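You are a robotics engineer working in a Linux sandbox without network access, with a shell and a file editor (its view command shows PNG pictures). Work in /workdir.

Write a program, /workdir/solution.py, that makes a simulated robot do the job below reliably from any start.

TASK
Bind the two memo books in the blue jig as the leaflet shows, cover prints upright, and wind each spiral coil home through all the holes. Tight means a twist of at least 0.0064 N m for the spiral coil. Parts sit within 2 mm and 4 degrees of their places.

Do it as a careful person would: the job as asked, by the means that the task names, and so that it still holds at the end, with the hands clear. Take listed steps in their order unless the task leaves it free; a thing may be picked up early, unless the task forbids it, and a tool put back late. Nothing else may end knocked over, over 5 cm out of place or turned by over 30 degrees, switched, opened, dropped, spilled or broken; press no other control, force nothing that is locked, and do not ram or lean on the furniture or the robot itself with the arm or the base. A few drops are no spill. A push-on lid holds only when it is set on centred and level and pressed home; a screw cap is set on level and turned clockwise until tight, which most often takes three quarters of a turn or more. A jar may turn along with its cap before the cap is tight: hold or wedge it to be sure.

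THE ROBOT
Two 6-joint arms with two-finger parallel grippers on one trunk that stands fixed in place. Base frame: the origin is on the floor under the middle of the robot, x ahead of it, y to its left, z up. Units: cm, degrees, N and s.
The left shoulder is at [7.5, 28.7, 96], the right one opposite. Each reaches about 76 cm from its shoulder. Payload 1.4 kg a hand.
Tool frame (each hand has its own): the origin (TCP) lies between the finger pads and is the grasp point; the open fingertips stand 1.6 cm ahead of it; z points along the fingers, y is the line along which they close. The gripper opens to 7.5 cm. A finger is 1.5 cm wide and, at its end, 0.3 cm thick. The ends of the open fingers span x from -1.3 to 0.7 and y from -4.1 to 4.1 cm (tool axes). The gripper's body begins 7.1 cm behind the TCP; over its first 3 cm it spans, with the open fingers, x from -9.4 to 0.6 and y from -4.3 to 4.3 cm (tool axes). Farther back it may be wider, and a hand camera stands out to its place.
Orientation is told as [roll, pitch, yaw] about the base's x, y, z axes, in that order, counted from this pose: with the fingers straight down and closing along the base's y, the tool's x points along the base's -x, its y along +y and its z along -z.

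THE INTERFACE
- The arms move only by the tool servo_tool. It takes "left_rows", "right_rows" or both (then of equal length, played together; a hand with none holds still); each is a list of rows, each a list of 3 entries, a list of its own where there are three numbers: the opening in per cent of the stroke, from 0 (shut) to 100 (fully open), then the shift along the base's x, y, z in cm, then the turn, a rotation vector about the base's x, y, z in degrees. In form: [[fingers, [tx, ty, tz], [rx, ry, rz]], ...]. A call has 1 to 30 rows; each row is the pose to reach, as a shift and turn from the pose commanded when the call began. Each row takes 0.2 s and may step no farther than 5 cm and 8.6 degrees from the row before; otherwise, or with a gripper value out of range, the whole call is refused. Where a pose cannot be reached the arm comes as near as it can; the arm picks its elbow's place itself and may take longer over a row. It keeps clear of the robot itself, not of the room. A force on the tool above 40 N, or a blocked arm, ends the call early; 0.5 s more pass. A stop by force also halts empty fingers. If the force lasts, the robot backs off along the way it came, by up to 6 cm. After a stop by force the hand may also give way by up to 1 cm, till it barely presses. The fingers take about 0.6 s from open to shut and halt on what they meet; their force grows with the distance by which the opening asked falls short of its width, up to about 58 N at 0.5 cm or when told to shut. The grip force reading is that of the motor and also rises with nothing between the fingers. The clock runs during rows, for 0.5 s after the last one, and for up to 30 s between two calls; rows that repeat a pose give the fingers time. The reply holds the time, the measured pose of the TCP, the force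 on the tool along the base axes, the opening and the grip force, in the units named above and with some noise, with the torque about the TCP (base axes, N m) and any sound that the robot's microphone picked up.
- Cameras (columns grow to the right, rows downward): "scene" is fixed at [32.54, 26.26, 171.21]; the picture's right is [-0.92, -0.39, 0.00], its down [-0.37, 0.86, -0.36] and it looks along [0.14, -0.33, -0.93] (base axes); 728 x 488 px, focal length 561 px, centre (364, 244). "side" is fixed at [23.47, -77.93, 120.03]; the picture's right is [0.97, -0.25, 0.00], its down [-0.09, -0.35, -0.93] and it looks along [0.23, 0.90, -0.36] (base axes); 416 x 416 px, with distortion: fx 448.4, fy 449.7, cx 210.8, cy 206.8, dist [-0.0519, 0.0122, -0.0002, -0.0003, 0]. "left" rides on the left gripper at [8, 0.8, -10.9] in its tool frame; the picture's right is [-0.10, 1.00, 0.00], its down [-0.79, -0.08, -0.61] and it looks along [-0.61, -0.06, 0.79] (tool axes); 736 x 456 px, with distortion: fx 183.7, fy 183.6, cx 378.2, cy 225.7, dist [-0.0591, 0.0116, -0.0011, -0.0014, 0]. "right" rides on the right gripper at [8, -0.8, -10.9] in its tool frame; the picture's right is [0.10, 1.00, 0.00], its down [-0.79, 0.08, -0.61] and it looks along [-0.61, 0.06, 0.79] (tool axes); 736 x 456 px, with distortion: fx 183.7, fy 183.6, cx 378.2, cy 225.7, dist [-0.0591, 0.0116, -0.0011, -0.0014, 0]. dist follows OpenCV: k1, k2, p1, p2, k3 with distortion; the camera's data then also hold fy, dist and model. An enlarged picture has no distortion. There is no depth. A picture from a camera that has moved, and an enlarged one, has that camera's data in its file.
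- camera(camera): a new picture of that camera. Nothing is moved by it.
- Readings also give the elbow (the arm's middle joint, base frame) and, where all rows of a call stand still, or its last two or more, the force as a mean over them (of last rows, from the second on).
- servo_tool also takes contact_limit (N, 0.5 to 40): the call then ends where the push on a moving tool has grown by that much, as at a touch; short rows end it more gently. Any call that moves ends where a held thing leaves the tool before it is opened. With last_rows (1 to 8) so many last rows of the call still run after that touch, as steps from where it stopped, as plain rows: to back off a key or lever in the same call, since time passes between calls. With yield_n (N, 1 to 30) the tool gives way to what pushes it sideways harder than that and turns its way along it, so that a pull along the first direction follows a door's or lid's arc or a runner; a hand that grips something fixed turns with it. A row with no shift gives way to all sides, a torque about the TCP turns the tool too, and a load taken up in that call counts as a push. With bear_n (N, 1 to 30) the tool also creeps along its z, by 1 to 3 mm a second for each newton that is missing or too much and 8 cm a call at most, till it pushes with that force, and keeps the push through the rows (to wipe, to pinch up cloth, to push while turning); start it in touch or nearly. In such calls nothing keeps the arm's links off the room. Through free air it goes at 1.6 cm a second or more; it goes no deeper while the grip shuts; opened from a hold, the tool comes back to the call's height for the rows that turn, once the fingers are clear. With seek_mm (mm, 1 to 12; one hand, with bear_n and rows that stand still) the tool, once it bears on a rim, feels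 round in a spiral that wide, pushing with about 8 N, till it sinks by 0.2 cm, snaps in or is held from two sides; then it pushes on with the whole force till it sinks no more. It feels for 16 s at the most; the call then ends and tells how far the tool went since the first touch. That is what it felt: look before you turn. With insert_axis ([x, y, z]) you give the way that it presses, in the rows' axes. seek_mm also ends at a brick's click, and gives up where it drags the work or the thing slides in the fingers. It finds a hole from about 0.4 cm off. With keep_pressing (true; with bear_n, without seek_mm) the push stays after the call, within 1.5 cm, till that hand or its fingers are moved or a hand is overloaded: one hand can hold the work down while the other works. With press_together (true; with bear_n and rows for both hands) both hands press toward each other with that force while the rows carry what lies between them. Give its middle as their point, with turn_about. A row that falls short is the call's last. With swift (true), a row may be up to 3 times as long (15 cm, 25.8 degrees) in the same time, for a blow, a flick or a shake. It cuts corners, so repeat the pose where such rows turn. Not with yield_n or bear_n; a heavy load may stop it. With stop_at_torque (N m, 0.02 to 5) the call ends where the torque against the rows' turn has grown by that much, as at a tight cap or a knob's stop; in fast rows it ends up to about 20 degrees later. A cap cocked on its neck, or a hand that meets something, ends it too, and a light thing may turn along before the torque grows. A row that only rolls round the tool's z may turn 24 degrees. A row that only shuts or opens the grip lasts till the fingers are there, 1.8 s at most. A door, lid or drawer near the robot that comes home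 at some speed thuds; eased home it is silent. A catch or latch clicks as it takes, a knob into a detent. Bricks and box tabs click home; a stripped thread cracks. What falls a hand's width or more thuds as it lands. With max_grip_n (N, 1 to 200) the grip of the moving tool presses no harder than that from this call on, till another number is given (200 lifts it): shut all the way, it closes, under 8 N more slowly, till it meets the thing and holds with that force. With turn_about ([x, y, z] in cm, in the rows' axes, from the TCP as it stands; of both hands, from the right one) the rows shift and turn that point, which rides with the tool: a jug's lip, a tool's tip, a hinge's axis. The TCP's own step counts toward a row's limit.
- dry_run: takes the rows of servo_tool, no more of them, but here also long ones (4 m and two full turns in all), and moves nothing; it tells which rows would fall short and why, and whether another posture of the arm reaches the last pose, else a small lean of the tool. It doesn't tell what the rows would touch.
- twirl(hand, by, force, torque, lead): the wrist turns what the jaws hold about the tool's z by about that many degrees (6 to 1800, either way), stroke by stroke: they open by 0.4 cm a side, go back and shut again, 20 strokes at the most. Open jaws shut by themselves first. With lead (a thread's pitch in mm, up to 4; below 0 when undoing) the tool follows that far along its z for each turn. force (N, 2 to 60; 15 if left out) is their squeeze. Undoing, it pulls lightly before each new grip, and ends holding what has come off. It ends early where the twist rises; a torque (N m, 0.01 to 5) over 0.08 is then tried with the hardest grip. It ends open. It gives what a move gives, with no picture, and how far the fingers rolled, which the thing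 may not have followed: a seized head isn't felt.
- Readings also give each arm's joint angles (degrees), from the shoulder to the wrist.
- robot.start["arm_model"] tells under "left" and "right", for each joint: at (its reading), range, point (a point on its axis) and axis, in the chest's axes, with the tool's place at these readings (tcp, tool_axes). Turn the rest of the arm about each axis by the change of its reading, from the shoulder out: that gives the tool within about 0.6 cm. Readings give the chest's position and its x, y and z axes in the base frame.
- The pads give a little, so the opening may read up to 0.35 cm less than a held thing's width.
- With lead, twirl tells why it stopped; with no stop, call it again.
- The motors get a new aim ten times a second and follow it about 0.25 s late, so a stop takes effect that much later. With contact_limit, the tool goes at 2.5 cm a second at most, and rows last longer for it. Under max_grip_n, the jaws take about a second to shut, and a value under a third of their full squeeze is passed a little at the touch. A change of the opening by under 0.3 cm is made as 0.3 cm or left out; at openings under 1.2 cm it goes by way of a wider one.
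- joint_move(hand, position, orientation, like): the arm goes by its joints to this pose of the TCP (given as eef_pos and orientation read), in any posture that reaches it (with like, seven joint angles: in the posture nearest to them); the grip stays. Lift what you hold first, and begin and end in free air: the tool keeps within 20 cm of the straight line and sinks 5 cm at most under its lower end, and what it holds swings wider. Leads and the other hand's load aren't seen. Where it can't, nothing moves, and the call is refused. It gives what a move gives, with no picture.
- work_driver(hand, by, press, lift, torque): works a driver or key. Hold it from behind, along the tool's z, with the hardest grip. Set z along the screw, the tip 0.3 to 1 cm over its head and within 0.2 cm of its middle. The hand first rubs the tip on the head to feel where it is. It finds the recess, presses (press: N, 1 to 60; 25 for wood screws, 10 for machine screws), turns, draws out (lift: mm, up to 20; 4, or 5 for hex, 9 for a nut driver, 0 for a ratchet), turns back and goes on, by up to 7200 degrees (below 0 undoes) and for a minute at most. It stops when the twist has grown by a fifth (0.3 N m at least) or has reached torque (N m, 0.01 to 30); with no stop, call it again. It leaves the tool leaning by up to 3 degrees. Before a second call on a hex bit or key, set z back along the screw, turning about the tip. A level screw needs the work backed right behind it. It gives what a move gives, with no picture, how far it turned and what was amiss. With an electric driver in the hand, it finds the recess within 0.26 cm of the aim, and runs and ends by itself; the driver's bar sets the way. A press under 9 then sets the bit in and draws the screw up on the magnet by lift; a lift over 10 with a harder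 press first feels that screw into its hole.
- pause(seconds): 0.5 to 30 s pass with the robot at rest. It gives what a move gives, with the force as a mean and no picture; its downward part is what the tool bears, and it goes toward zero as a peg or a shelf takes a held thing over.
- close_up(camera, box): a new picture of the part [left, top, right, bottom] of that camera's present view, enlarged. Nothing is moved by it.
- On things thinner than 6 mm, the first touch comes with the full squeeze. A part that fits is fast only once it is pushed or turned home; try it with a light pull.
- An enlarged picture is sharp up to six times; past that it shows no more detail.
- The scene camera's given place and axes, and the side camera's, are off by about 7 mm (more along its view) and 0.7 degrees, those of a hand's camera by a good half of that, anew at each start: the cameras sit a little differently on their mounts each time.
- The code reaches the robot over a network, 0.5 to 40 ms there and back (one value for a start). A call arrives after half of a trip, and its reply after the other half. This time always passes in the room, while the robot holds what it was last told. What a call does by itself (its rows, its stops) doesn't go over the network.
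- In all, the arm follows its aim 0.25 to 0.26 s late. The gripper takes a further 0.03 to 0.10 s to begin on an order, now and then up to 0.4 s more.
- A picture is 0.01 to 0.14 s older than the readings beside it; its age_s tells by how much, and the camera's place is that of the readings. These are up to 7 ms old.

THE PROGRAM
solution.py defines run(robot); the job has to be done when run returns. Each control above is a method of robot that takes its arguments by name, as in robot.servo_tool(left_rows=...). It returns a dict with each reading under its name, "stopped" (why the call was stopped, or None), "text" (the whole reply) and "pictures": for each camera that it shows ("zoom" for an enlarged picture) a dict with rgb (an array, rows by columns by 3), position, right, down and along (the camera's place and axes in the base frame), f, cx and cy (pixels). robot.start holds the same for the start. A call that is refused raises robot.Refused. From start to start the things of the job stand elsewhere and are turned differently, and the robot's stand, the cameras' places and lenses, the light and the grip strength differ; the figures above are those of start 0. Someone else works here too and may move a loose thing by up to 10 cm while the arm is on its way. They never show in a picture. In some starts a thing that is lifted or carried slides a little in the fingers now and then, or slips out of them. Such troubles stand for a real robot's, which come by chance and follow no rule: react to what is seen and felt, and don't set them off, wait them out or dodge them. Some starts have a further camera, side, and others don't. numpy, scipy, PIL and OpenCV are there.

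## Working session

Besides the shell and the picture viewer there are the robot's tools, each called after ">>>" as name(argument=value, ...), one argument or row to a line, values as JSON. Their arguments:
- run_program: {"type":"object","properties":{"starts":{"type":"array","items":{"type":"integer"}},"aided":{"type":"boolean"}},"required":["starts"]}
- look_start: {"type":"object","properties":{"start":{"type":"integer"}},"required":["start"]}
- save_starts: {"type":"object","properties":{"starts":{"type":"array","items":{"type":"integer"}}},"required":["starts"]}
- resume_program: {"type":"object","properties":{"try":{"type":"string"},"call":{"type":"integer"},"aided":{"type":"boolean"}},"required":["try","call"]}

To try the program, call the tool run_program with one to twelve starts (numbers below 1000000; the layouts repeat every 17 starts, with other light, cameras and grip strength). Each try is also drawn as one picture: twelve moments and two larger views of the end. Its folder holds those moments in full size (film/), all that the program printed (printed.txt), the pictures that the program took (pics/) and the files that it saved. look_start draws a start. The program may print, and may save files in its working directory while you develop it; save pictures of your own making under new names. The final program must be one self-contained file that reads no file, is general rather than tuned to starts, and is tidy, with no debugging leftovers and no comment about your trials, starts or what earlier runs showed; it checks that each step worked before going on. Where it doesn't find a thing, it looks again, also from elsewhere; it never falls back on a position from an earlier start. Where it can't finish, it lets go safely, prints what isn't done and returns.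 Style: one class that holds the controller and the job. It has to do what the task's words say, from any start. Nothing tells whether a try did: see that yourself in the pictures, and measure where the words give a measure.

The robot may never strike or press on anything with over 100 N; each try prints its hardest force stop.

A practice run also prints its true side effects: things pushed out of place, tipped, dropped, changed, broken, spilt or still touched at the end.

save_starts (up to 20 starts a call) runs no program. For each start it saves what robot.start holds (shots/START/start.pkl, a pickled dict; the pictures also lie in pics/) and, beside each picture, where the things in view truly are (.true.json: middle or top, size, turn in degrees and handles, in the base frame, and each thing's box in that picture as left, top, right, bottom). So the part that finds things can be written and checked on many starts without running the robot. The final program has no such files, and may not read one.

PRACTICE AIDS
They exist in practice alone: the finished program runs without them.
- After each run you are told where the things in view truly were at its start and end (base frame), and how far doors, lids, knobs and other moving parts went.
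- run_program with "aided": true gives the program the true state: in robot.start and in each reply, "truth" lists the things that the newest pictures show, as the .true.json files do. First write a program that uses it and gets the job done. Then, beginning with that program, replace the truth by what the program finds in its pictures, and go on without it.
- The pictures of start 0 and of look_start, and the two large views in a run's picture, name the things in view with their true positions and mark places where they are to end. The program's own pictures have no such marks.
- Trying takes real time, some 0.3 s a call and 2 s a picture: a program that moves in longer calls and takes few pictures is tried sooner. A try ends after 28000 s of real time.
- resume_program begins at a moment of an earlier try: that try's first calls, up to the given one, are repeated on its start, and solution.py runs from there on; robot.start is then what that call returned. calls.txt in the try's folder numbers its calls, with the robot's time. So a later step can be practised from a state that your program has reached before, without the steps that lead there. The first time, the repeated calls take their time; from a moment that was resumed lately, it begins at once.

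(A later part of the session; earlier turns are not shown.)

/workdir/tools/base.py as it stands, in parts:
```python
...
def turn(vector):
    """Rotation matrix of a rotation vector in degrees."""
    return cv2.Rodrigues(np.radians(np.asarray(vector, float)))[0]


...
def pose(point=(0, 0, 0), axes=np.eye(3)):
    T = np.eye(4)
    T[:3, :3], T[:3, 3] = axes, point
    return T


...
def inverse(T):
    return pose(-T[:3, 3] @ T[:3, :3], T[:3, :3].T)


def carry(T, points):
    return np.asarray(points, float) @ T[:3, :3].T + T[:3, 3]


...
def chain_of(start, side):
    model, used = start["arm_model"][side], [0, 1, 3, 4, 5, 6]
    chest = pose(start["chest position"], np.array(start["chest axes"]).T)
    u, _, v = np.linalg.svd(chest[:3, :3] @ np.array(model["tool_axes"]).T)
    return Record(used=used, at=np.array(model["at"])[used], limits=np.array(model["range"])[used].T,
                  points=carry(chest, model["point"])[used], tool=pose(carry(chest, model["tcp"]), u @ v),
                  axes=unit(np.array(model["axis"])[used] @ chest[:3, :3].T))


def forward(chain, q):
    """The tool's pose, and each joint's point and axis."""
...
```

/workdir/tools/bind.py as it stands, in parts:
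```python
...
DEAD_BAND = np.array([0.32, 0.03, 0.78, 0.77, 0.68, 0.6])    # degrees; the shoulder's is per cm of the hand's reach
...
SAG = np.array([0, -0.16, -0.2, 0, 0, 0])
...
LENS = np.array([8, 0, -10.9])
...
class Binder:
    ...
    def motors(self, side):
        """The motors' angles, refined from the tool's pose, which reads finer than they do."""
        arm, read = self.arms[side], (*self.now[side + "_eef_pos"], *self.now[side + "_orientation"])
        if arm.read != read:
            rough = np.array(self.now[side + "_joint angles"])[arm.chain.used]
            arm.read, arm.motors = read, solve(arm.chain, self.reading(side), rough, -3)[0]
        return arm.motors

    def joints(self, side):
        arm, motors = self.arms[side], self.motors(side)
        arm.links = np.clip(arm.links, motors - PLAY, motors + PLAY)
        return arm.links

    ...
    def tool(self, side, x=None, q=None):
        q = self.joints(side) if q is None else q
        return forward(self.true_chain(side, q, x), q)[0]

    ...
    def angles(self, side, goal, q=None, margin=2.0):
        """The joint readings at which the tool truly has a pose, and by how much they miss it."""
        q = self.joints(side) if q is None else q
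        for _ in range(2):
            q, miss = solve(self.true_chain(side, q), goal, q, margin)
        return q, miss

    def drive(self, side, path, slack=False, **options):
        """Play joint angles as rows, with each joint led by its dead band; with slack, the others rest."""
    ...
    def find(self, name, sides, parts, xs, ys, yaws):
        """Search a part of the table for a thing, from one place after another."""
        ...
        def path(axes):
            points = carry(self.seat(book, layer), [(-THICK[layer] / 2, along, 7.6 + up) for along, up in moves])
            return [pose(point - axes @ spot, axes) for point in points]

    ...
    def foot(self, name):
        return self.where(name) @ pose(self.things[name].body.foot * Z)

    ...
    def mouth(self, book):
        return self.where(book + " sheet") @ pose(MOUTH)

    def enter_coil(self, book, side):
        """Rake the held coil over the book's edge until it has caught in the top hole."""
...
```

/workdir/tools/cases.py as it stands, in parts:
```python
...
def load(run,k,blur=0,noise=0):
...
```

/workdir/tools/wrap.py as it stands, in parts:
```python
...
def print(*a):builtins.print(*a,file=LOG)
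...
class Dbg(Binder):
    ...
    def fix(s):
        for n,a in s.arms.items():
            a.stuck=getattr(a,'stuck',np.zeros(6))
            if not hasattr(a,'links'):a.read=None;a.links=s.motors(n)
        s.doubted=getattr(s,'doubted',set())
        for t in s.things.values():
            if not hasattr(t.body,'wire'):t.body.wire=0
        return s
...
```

```bash
cd /workdir; sed -n '/binding the right/,/hover/p' runs/056_start21/log.txt | cut -c1-170; cd tools;  python3 - <<'E'
from fake import *
S=pickle.load(open('/workdir/runs/056_start21/state400.pkl','rb'))
f=Binder.__new__(Binder);f.__dict__.update(S);side='left';book='right';load='left load'
held=inverse(f.tool(side))@f.foot(load)
def over(*point):
    spin=f.things[load].heading-np.degrees(np.arctan2(held[2,1],held[2,0]))
    return f.mouth(book)@pose(point,turn(Z*spin))@inverse(held)
q,m=f.angles(side,over(0,0,3),f.arms[side].chain.at);print(q,m,f.things[load].heading)
for z in np.arange(3,-.5,-.4):
    q,m=f.angles(side,over(0,0,z),q);print(z.round(1),q,m)
E
```

```text
== step binding the right book call 388 t=749.1
   plan coil 2.24 ['left', 60, 3.2] 0 0
   travel left room 1.9 need 1.75 0 4 q [ 51.11  25.72 126.8  -18.37 134.07  31.46]
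   fit197 l peg board [-0.18 -0.22  0.03 -0.51  0.63  0.34] sd [0.04 0.01 0.02 0.17 0.18 0.35] share 0.80 surprise 5 
   fit198 l peg board [-0.09  0.01 -0.01 -0.06 -0.5  -0.21] sd [0.04 0.01 0.02 0.19 0.2  0.4 ] share 0.89 surprise 8 
   fit199 l coil [-0.21  0.01  0.39 -0.07 -0.25 -0.13] sd [0.03 0.01 0.01 0.17 0.36 4.46] share 0.78 surprise 4 
   fit200 l peg board [-0.03 -0.04  0.01 -0.17 -0.35  0.07] sd [0.05 0.01 0.01 0.14 0.18 0.44] share 0.94 surprise 2 
   fit201 l coil [-0.   -0.02 -0.02  0.03 -0.16 -0.01] sd [0.03 0.01 0.01 0.18 0.38 4.46] share 0.76 surprise 1 
   fit202 l coil [ 0.02 -0.05  0.05 -0.1  -0.26 -0.02] sd [0.02 0.01 0.01 0.14 0.26 4.45] share 0.78 surprise 1 
   width 1.7 foot -0.18
   fit203 l left load [-0.19 -0.05 -0.18  0.64  1.23  0.  ] sd [0.02 0.01 0.01 0.2  0.29 4.46] share 0.84 surprise 7 
== picked left call 400 t=769.8
   travel left room 1.42 need 2.0 13 13 q [ 24.49  63.79  35.58  39.86 109.1   18.43]
   watch 0.02 [72, 12, 8]
   travel right room 3.56 need 2.0 4 0 q [ 16.31  49.57  68.86  13.17  42.6  -31.24]
   fit204 r jig [ 0.05  0.08  0.15  0.16 -0.34  0.07] sd [0.01 0.05 0.04 0.09 0.3  0.05] share 0.71 surprise 0 
   fit205 r right sheet [ 0.06 -0.02  0.03 -0.03 -0.54 -0.1 ] sd [0.83 1.54 0.32 1.14 0.75 2.73] share 0.71 surprise 4 
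   fit206 r jig [ 0.02 -0.01  0.01  0.05  0.04 -0.07] sd [0.05 0.31 0.17 0.26 0.79 0.1 ] share 0.74 surprise 1 
   fit207 r left load [ 0.05 -0.1  -0.18 -0.77  1.58 -0.22] sd [0.04 0.06 0.02 0.62 0.4  4.47] share 0.54 surprise 3 
   fit208 l right sheet [ 0.01  0.17 -0.11 -0.1   0.22  0.16] sd [0.09 0.05 0.04 0.44 2.05 1.6 ] share 0.90 surprise 1 
   fit209 l left load [-0.12 -0.11  0.07  0.54 -0.85  0.01] sd [0.02 0.02 0.01 0.24 0.35 4.47] share 0.81 surprise 11 
   fit210 r right sheet [ 0.03 -0.01  0.    0.04 -0.24 -0.08] sd [0.91 1.69 0.36 1.26 0.87 2.99] share 0.71 surprise 1 
   fit211 r left load [-0.1  -0.   -0.02 -0.08  0.44 -0.03] sd [0.04 0.07 0.02 0.64 0.41 4.47] share 0.56 surprise 6 
   edge 6.02 [-22.96  -8.79 -14.96]
   fit212 l right sheet [ 0.06  0.15  0.2  -0.45 -0.18  0.18] sd [4.35 1.03 4.47 1.04 4.35 4.47] share 1.00 surprise 1 
   fit213 l left load [ 0.02  0.02  0.01  0.25 -0.35 -0.  ] sd [0.05 0.04 0.01 0.54 0.44 4.45] share 0.89 surprise 3 
   ends214 [-0.46  0.17] score 24
   fit215 r right sheet [-0.02  0.03  0.06  0.17 -0.25  0.07] sd [1.07 2.05 0.44 1.48 0.57 3.46] share 0.76 surprise 1 
   fit216 r left load [0. 0. 0. 0. 0. 0.] sd [4.47 4.47 4.47 4.47 4.47 4.47] share 0.00 surprise 0 BAD
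   edge 7.72 [-12.51  -9.24  -8.94]
   fit217 l right sheet [ 0.28  0.57  0.26 -0.84 -0.33  0.74] sd [3.93 1.47 1.56 1.17 3.26 2.88] share 0.95 surprise 4 
   fit218 l left load [0. 0. 0. 0. 0. 0.] sd [4.47 4.47 4.47 4.47 4.47 4.47] share 0.00 surprise 0 BAD
   ends219 [-0.78  0.43] score 0
   fit220 r right sheet [ 0.01  0.04  0.13  0.12 -0.22  0.04] sd [1.44 4.13 0.6  1.74 0.65 4.05] share 0.76 surprise 1 
   fit221 r left load [0. 0. 0. 0. 0. 0.] sd [4.47 4.47 4.47 4.47 4.47 4.47] share 0.00 surprise 0 BAD
== hover left call 415 t=794.0
[ 24.49  63.79  35.58  39.86 109.1   18.43] 0.0009750802115596432 0
3.0 [ 24.49  63.79  35.58  39.86 109.1   18.43] 2.020731797555076e-06
2.6 [ 24.54  63.1   37.79  38.35 109.13  18.47] 0.0009677538311141334
2.2 [ 24.58  62.52  39.79  36.95 109.16  18.5 ] 0.0010667507858781817
1.8 [ 24.63  62.02  41.63  35.62 109.19  18.54] 0.0011200574282140428
1.4 [ 24.67  61.58  43.34  34.36 109.22  18.57] 0.0011801828177278458
1.0 [ 24.72  61.21  44.93  33.15 109.25  18.61] 0.0012422242650276978
0.6 [ 24.76  60.88  46.43  31.99 109.28  18.65] 0.0013039988216775123
0.2 [ 24.81  60.6   47.84  30.87 109.31  18.68] 0.0013643941640371982
-0.2 [ 24.86  60.35  49.18  29.78 109.33  18.72] 0.001422739304103879
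```

```bash
cd /workdir; sed -n 400,416p runs/056_start21/calls.txt | tr '\n' ';'; echo; ls runs/056_start21/pics | grep json | tail -32 | head -14; python3 - <<'E'
import json,glob,pickle,sys
sys.path.insert(0,'/workdir/tools')
from fake import *
for f in sorted(glob.glob('/workdir/runs/056_start21/pics/*.json'))[-32:-16]:
    c=json.load(open(f));print(f[-16:],c.get('position'),c.get('along'))
S=pickle.load(open('/workdir/runs/056_start21/state415.pkl','rb'));print(S['now']['left_joint angles'],S['arms']['left'].aim,S['arms']['left'].links,S['now']['text'][-600:])
E
```

```text
400 769.8 s close_up;401 771.8 s servo_tool;402 777.3 s servo_tool;403 777.3 s close_up;404 777.6 s close_up;405 777.9 s close_up;406 778.2 s close_up;407 780.0 s servo_tool;408 783.5 s servo_tool;409 783.6 s close_up;410 783.9 s close_up;411 785.1 s servo_tool;412 791.6 s servo_tool;413 794.0 s servo_tool;414 794.0 s close_up;415 794.3 s close_up;416 801.1 s servo_tool;
383_zoom.json
385_zoom.json
391_zoom.json
397_zoom.json
402_zoom.json
408_zoom.json
413_zoom.json
417_zoom.json
419_zoom.json
427_zoom.json
433_zoom.json
441_zoom.json
442_zoom.json
444_zoom.json
cs/383_zoom.json [48.77, 15.23, 89.87] [0.9122, 0.3937, -0.1137]
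cs/385_zoom.json [50.7, 16.88, 88.01] [0.9095, 0.399, -0.1168]
cs/391_zoom.json [51.07, 16.31, 87.9] [0.9087, 0.4012, -0.1154]
cs/397_zoom.json [50.92, 16.62, 88.29] [0.9092, 0.3974, -0.1243]
cs/402_zoom.json [50.99, 16.56, 88.2] [0.9097, 0.3956, -0.1268]
cs/408_zoom.json [51.07, 16.47, 88.26] [0.9091, 0.3968, -0.1267]
cs/413_zoom.json [51.03, 16.56, 88.31] [0.91, 0.3927, -0.1331]
cs/417_zoom.json [51.0, 16.52, 88.28] [0.9096, 0.3933, -0.1341]
cs/419_zoom.json [54.2, 14.59, 87.42] [0.7882, 0.6119, -0.0663]
cs/427_zoom.json [53.9, 14.85, 87.14] [0.7837, 0.6166, -0.0751]
cs/433_zoom.json [50.62, 16.45, 88.2] [0.9085, 0.3952, -0.1353]
cs/441_zoom.json [27.0, 3.97, 82.05] [0.9904, -0.0504, 0.129]
cs/442_zoom.json [27.0, 3.97, 82.05] [0.9904, -0.0504, 0.1293]
cs/444_zoom.json [27.97, 3.74, 78.85] [0.9911, -0.0465, 0.1252]
cs/446_zoom.json [30.52, 3.65, 77.32] [0.9912, -0.0414, 0.1262]
cs/449_zoom.json [30.85, 3.61, 81.81] [0.9905, -0.0472, 0.1293]
[45.3, 44.1, 0.0, 99.3, -10.0, 128.9, 27.0] [ 24.67  60.58  49.08  29.61 109.25  17.67] [ 45.39  44.23  99.03 -10.04 128.92  26.95] 5.43 times; it has an f, cx and cy of its own
```

```bash
cd /workdir; cat > solution.py <<'E'
import sys; sys.path.insert(0,'/workdir/tools')
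from wrap import *
class D(Dbg):
    def call(s,name,**a):
        r=super().call(name,**a)
        if name=='servo_tool':print('CALL',s.n,[len(v) for v in a.values() if type(v)==list],r['time'],r['stopped'],r['text'][r['text'].find('chest axes'):][80:],[k for k in r if 'left' not in k and 'right' not in k],r['left_joint angles'],r['left_opening'])
        if s.n>408:raise SystemError
        return r
def run(robot):
    d=D(robot,'/workdir/runs/056_start21/state400.pkl').fix()
    try:d.enter_coil('right','left')
    except SystemError:pass
E
```

```text
(no output)
```

>>> resume_program(
  try="056_start21",
  call=400,
)

```text
start 21: the program ran to its end; ended at 784 s after 9 calls; force stops 0; side effects: w coil is still touched; picture: runs/057_start21/film.png
truly, at the start (base frame, cm): back board middle [49.7, 32.0, 78.4], turned -87.0 degrees; squared block middle [46.1, 31.8, 78.4], turned -87.0 degrees; ruled block middle [42.5, 31.6, 78.4], turned -87.0 degrees; front cover middle [38.9, 31.4, 78.4], turned -87.0 degrees; back board middle [56.1, -10.1, 78.4], turned -80.0 degrees; squared block middle [52.5, -10.7, 78.4], turned -80.0 degrees; ruled block middle [49.0, -11.4, 78.4], turned -80.0 degrees; front cover middle [45.5, -12.0, 78.4], turned -80.0 degrees; spiral coil middle [44.6, 11.0, 80.1], turned -98.0 degrees; spiral coil middle [43.5, 3.1, 80.1], turned -98.0 degrees; peg board middle [44.0, 7.0, 76.1], turned -98.0 degrees; sheet rack middle [44.3, 31.7, 75.3], turned -87.0 degrees; sheet rack middle [50.8, -11.0, 75.3], turned -80.0 degrees
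truly, at the end (base frame, cm): back board middle [62.3, 17.0, 79.4], turned -90.0 degrees; squared block middle [62.1, 17.0, 79.4], turned -90.0 degrees; ruled block middle [61.7, 17.0, 79.5], turned -90.0 degrees; front cover middle [61.4, 17.0, 79.6], turned -90.0 degrees; back board middle [62.4, 1.6, 79.3], turned -90.0 degrees; squared block middle [62.1, 1.7, 79.4], turned -90.0 degrees; ruled block middle [61.7, 1.6, 79.5], turned -90.0 degrees; front cover middle [61.4, 1.6, 79.6], turned -90.0 degrees; spiral coil middle [62.2, 23.3, 81.0], turned -100.0 degrees; spiral coil middle [36.6, -1.0, 79.4], turned -99.0 degrees; peg board middle [44.1, 6.8, 76.1], turned -97.0 degrees; sheet rack middle [50.6, -11.1, 75.3], turned -80.0 degrees; leaflet middle [78.2, 13.5, 87.3], turned -78.0 degrees; sheet rack middle [44.3, 31.7, 75.3], turned -87.0 degrees
```

```bash
cd /workdir; grep -A3 CALL runs/057_start21/log.txt | cut -c1-420 | grep -v '   fit'; cat runs/057_start21/calls.txt | tail -10 | tr '\n' ';'
```

```text
CALL 401 [28] 772.0 None  ['stopped', 'text', 'time', 'chest position', 'chest axes', 'pictures'] [44.0, 33.5, 0.0, 112.8, -14.9, 127.6, 26.7] 1.7
   watch 0.02 [72, 12, 8]
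   travel right room 3.59 need 2.0 4 0 q [ 16.31  49.57  68.86  13.17  42.6  -31.24]
CALL 402 [24] 777.5 None  ['stopped', 'text', 'time', 'chest position', 'chest axes', 'pictures'] [44.0, 33.6, 0.0, 112.5, -14.4, 127.6, 26.7] 1.7
--
CALL 407 [30] 780.2 None  ['stopped', 'text', 'time', 'chest position', 'chest axes', 'pictures'] [70.9, 39.4, 0.0, 124.1, -24.5, 151.1, 41.7] 1.7
CALL 408 [15] 783.7 None  ['stopped', 'text', 'time', 'chest position', 'chest axes', 'pictures'] [60.5, 39.5, 0.0, 124.4, -28.7, 144.0, 34.2] 1.7
400 769.8 s close_up;401 772.0 s servo_tool;402 777.5 s servo_tool;403 777.5 s close_up;404 777.9 s close_up;405 778.1 s close_up;406 778.4 s close_up;407 780.2 s servo_tool;408 783.7 s servo_tool;409 783.8 s close_up;
```

```bash
cd /workdir; cat > solution.py <<'E'
import sys; sys.path.insert(0,'/workdir/tools')
from wrap import *
class D(Dbg):
    def call(s,name,**a):
        r=super().call(name,**a)
        print(r['text']);print(np.array([[*x[1],*x[2]] for x in a['left_rows']])[:12]);print(s.robot.start['left_eef_pos'],s.robot.start['left_joint angles'],s.arms['left'].aim)
        raise SystemError
def run(robot):
    d=D(robot,'/workdir/runs/056_start21/state400.pkl').fix()
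    try:d.enter_coil('right','left')
    except SystemError:pass
E
```

```text
(no output)
```

>>> resume_program(
  try="056_start21",
  call=400,
)

```text
start 21: the program ran to its end; ended at 772 s after 1 calls; force stops 0; side effects: w coil is still touched; picture: runs/058_start21/film.png
truly, at the start (base frame, cm): back board middle [49.7, 32.0, 78.4], turned -87.0 degrees; squared block middle [46.1, 31.8, 78.4], turned -87.0 degrees; ruled block middle [42.5, 31.6, 78.4], turned -87.0 degrees; front cover middle [38.9, 31.4, 78.4], turned -87.0 degrees; back board middle [56.1, -10.1, 78.4], turned -80.0 degrees; squared block middle [52.5, -10.7, 78.4], turned -80.0 degrees; ruled block middle [49.0, -11.4, 78.4], turned -80.0 degrees; front cover middle [45.5, -12.0, 78.4], turned -80.0 degrees; spiral coil middle [44.6, 11.0, 80.1], turned -98.0 degrees; spiral coil middle [43.5, 3.1, 80.1], turned -98.0 degrees; peg board middle [44.0, 7.0, 76.1], turned -98.0 degrees; sheet rack middle [44.3, 31.7, 75.3], turned -87.0 degrees; sheet rack middle [50.8, -11.0, 75.3], turned -80.0 degrees
truly, at the end (base frame, cm): back board middle [62.3, 17.0, 79.4], turned -90.0 degrees; squared block middle [62.1, 17.0, 79.4], turned -90.0 degrees; ruled block middle [61.7, 17.0, 79.5], turned -90.0 degrees; front cover middle [61.4, 17.0, 79.6], turned -90.0 degrees; back board middle [62.4, 1.6, 79.3], turned -90.0 degrees; squared block middle [62.1, 1.7, 79.4], turned -90.0 degrees; ruled block middle [61.7, 1.6, 79.5], turned -90.0 degrees; front cover middle [61.4, 1.6, 79.6], turned -90.0 degrees; spiral coil middle [62.2, 23.3, 81.0], turned -100.0 degrees; spiral coil middle [46.6, 2.1, 84.9], turned -98.0 degrees; peg board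 middle [44.1, 6.8, 76.1], turned -97.0 degrees; sheet rack middle [50.6, -11.1, 75.3], turned -80.0 degrees; sheet rack middle [44.3, 31.7, 75.3], turned -87.0 degrees; leaflet middle [78.2, 13.5, 87.3], turned -78.0 degrees
```

```bash
cd /workdir; cat runs/058_start21/log.txt | cut -c1-420
```

```text
   travel left room 1.43 need 2.0 13 13 q [ 24.49  63.79  35.58  39.86 109.1   18.43]
time: 772.0
left_eef_pos: [47.19, 2.16, 83.63]
left_orientation: [3.1, -58.3, -1.7]
left_ft_force: [-4.5, 2.7, 1.9]
left_wrist_torque: [-0.06, -0.09, 0.04]
left_opening: 1.7
left_gripper_force: 16.2
left_joint angles: [44.0, 33.6, 0.0, 112.3, -14.4, 127.7, 26.6]
left_elbow: [18.0, 18.38, 117.98]
left hand out of reach, approached as far as the arm can: row 4 (row 4: the arm would meet the other arm; short by 1.4 cm and 1.0 degrees)
right_eef_pos: [40.44, -6.25, 100.48]
right_orientation: [-0.6, -35.3, 38.8]
right_ft_force: [-0.7, -1.0, 0.8]
right_wrist_torque: [-0.01, 0.09, 0.07]
right_opening: 0.0
right_gripper_force: 42.6
right_joint angles: [34.2, 9.5, 0.0, 92.9, 42.4, 88.0, -3.7]
right_elbow: [11.31, -26.4, 122.01]
left joints allow a turn about the tool's z of: [0.0, -90.0]
chest position: [-0.0, 0.01, 96.02]
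chest axes: [[1.0, 0.0, 0.0], [0.0, 1.0, 0.0], [0.0, 0.0, 1.0]]
[[ 0.84  0.14 -1.87  1.92  2.51 -0.11]
 [ 1.89 -0.16 -1.75  2.09  3.15 -0.06]
 [ 2.93 -0.41 -1.61  2.24  3.79 -0.  ]
 [ 3.97 -0.62 -1.47  2.38  4.43  0.05]
 [ 4.99 -0.78 -1.32  2.51  5.08  0.11]
 [ 6.   -0.89 -1.16  2.61  5.72  0.16]
 [ 6.99 -0.96 -0.98  2.71  6.36  0.21]
 [ 7.96 -0.98 -0.8   2.79  7.    0.26]
 [ 8.92 -0.95 -0.61  2.85  7.64  0.32]
 [ 9.86 -0.88 -0.41  2.9   8.27  0.37]
 [10.77 -0.77 -0.21  2.93  8.91  0.42]
 [11.65 -0.61  0.01  2.95  9.54  0.47]]
[44.24, 2.94, 83.12] [46.5, 30.3, 0.0, 121.2, -20.6, 129.9, 27.9] [ 46.39  28.85 120.28 -19.66 129.7   27.48]
```

```bash
cd /workdir/tools;  python3 - <<'E'
from fake import *
S=pickle.load(open('/workdir/runs/056_start21/state400.pkl','rb'))
f=Binder.__new__(Binder);f.__dict__.update(S)
P={}
for side,q in(('left',[44,33.6,112.3,-14.4,127.7,26.6]),('right',[34.2,9.5,92.9,42.4,88,-3.7])):
    T,p,a=forward(f.arms[side].chain,np.array(q));P[side]=np.vstack([p[2:],carry(T,[(-4.5,0,-8),(0,0,0),LENS])]);print(side);print(P[side])
seg=lambda p:[np.linspace(p[i],p[j],30) for i,j in((0,1),(1,2),(2,3),(3,4),(4,5),(4,6))]
print(np.array([[np.linalg.norm(a[:,None]-b,axis=2).min() for b in seg(P['right'])] for a in seg(P['left'])]))
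E
grep -c . /workdir/runs/056_start*/log.txt
```

```text
left
[[ 17.95  18.47 118.01]
 [ 31.4    5.47 101.09]
 [ 37.28  -0.2   99.14]
 [ 38.4    1.72  94.33]
 [ 42.79   1.86  91.75]
 [ 47.23   2.15  83.72]
 [ 33.76   1.96  82.63]]
right
[[ 11.25 -26.42 122.06]
 [ 32.11 -12.25 122.66]
 [ 38.31  -8.04 118.89]
 [ 37.26  -8.61 113.73]
 [ 39.65  -6.76 109.62]
 [ 40.44  -6.24 100.49]
 [ 30.36 -14.17 104.77]]
[[27.48 23.36 19.81 17.04 14.78 16.9 ]
 [26.91 21.27 16.84 12.59  6.95 12.45]
 [26.92 21.27 16.84 12.59  6.95 12.45]
 [32.2  26.43 22.   17.52 10.27 17.43]
 [35.62 29.24 24.97 20.09 12.15 20.09]
 [35.62 29.24 24.97 20.09 12.15 20.09]]
/workdir/runs/056_start17/log.txt:513
/workdir/runs/056_start19/log.txt:486
/workdir/runs/056_start21/log.txt:476
/workdir/runs/056_start25/log.txt:518
/workdir/runs/056_start29/log.txt:48
/workdir/runs/056_start30/log.txt:555
```

```bash
cd /workdir; cat > solution.py <<'E'
import sys; sys.path.insert(0,'/workdir/tools')
from wrap import *
def resid(d,side,tag):
    arm=d.arms[side];q=d.motors(side);T,points,_=forward(arm.chain,q)
    band=DEAD_BAND*[1,np.hypot(*(carry(T,-11*Z)-points[1])[:2]),1,1,1,1]
    print(tag,d.now['time'],'q',q,'resid',q-(arm.aim-SAG-arm.way*band),arm.way)
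def run(robot):
    d=Dbg(robot,'/workdir/runs/056_start21/state400.pkl').fix();s='left';arm=d.arms[s]
    T0=d.tool(s);q0=d.joints(s).copy()
    def there(tag):
        d.drive(s,list(np.linspace(d.joints(s),q0+[5,-5,-5,5,5,5],5)[1:]));d.drive(s,list(np.linspace(d.joints(s),q0+[0,-10,0,0,0,0],5)[1:]));resid(d,s,tag)
    there('before');d.drive(s,[q0])
    d.drive(s,list(np.linspace(q0,[24.49,63.79,35.58,39.86,109.1,18.43],26)[1:]));print([l for l in d.now['text'].split('\n') if 'reach' in l]);resid(d,s,'short')
    r=d.call('joint_move',hand=s,position=list(d.now[s+'_eef_pos']),orientation=list(d.now[s+'_orientation']),like=list(d.now[s+'_joint angles']));m=arm.motors.copy()
    print(r['text'][-700:]);arm.aim=m;arm.way=np.zeros(6);resid(d,s,'moved')
    there('after')
    # contact stop
    r=d.call('servo_tool',left_rows=[[0,[0,0,k*.5],[0,0,0]] for k in range(1,6)],contact_limit=.5);print(r['stopped']);arm.aim=d.motors(s);arm.way=np.zeros(6)
    there('after stop')
E
```

```text
(no output)
```

>>> resume_program(
  try="056_start21",
  call=400,
)

```text
start 21: the program ran to its end; ended at 785 s after 10 calls; force stops 0; side effects: w coil is still touched; picture: runs/059_start21/film.png
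truly, at the start (base frame, cm): back board middle [49.7, 32.0, 78.4], turned -87.0 degrees; squared block middle [46.1, 31.8, 78.4], turned -87.0 degrees; ruled block middle [42.5, 31.6, 78.4], turned -87.0 degrees; front cover middle [38.9, 31.4, 78.4], turned -87.0 degrees; back board middle [56.1, -10.1, 78.4], turned -80.0 degrees; squared block middle [52.5, -10.7, 78.4], turned -80.0 degrees; ruled block middle [49.0, -11.4, 78.4], turned -80.0 degrees; front cover middle [45.5, -12.0, 78.4], turned -80.0 degrees; spiral coil middle [44.6, 11.0, 80.1], turned -98.0 degrees; spiral coil middle [43.5, 3.1, 80.1], turned -98.0 degrees; peg board middle [44.0, 7.0, 76.1], turned -98.0 degrees; sheet rack middle [44.3, 31.7, 75.3], turned -87.0 degrees; sheet rack middle [50.8, -11.0, 75.3], turned -80.0 degrees
truly, at the end (base frame, cm): back board middle [62.3, 17.0, 79.4], turned -90.0 degrees; squared block middle [62.1, 17.0, 79.4], turned -90.0 degrees; ruled block middle [61.7, 17.0, 79.5], turned -90.0 degrees; front cover middle [61.4, 17.0, 79.6], turned -90.0 degrees; back board middle [62.3, 1.6, 79.3], turned -90.0 degrees; squared block middle [62.1, 1.7, 79.4], turned -90.0 degrees; ruled block middle [61.7, 1.7, 79.5], turned -90.0 degrees; front cover middle [61.4, 1.7, 79.6], turned -90.0 degrees; spiral coil middle [62.2, 23.3, 81.0], turned -100.0 degrees; spiral coil middle [61.8, -2.9, 92.6], turned -103.0 degrees; sheet rack middle [50.6, -11.1, 75.3], turned -80.0 degrees; leaflet middle [78.2, 13.5, 87.3], turned -78.0 degrees; peg board middle [44.1, 6.8, 76.1], turned -97.0 degrees; sheet rack middle [44.3, 31.7, 75.3], turned -87.0 degrees
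```

```bash
cd /workdir; cat runs/059_start21/log.txt | cut -c1-320
```

```text
before 772.5 q [ 43.11  23.54 124.25 -23.93 126.82  24.41] resid [-3.23  3.24  3.04 -3.22 -3.07 -3.37] [-1. -1.  1. -1. -1. -1.]
[]
short 780.0 q [ 25.7   69.96  30.86  49.08 102.06  15.37] resid [ 1.39  6.07 -4.72  9.16 -6.97 -2.99] [-1.  1. -1.  1. -1. -1.]
time: 780.8
left_eef_pos: [61.02, 5.7, 83.55]
left_orientation: [2.5, -31.6, -8.2]
left_ft_force: [-4.8, 2.0, 0.1]
left_wrist_torque: [0.0, -0.1, -0.03]
left_opening: 1.7
left_gripper_force: 16.5
left_joint angles: [25.9, 69.6, 0.0, 31.5, 49.3, 101.6, 15.3]
left_elbow: [30.01, 18.29, 105.21]
right_eef_pos: [40.45, -6.21, 100.43]
right_orientation: [-0.6, -35.2, 38.8]
right_ft_force: [-1.8, -0.7, 0.3]
right_wrist_torque: [-0.02, 0.09, 0.05]
right_opening: 0.0
right_gripper_force: 42.3
right_joint angles: [34.2, 9.6, 0.0, 92.9, 42.4, 88.0, -3.7]
right_elbow: [11.31, -26.4, 122.01]
chest position: [-0.0, 0.01, 96.02]
chest axes: [[1.0, 0.0, 0.0], [0.0, 1.0, 0.0], [0.0, 0.0, 1.0]]
moved 780.8 q [ 25.93  69.57  31.49  49.24 101.6   15.37] resid [ 0.23 -0.55  0.42  0.16 -0.46 -0.  ] [0. 0. 0. 0. 0. 0.]
after 782.7 q [ 33.45  68.37  27.19  43.17 112.13  20.31] resid [-13.27  47.54 -94.02  63.88 -17.9   -7.6 ] [ 1. -1.  1. -1.  1.  1.]
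   call 408 servo_tool STOP stopped in row 1 (left hand): the force on the tool changed by as much as was asked; the commanded pose now lies on the row's line, as far along as the tool got 0.0], [0.0, 1.0, 0.0], [0.0, 0.0, 1.0]]
stopped in row 1 (left hand): the force on the tool changed by as much as was asked; the commanded pose now lies on the row's line, as far along as the tool got
stopped in row 1 (left hand): the force on the tool changed by as much as was asked; the commanded pose now lies on the row's line, as far along as the tool got
after stop 785.0 q [ 35.05  68.84  24.11  43.6  113.45  21.01] resid [-11.66  48.   -97.1   64.31 -16.57  -6.9 ] [ 1. -1.  1. -1.  1.  1.]
```

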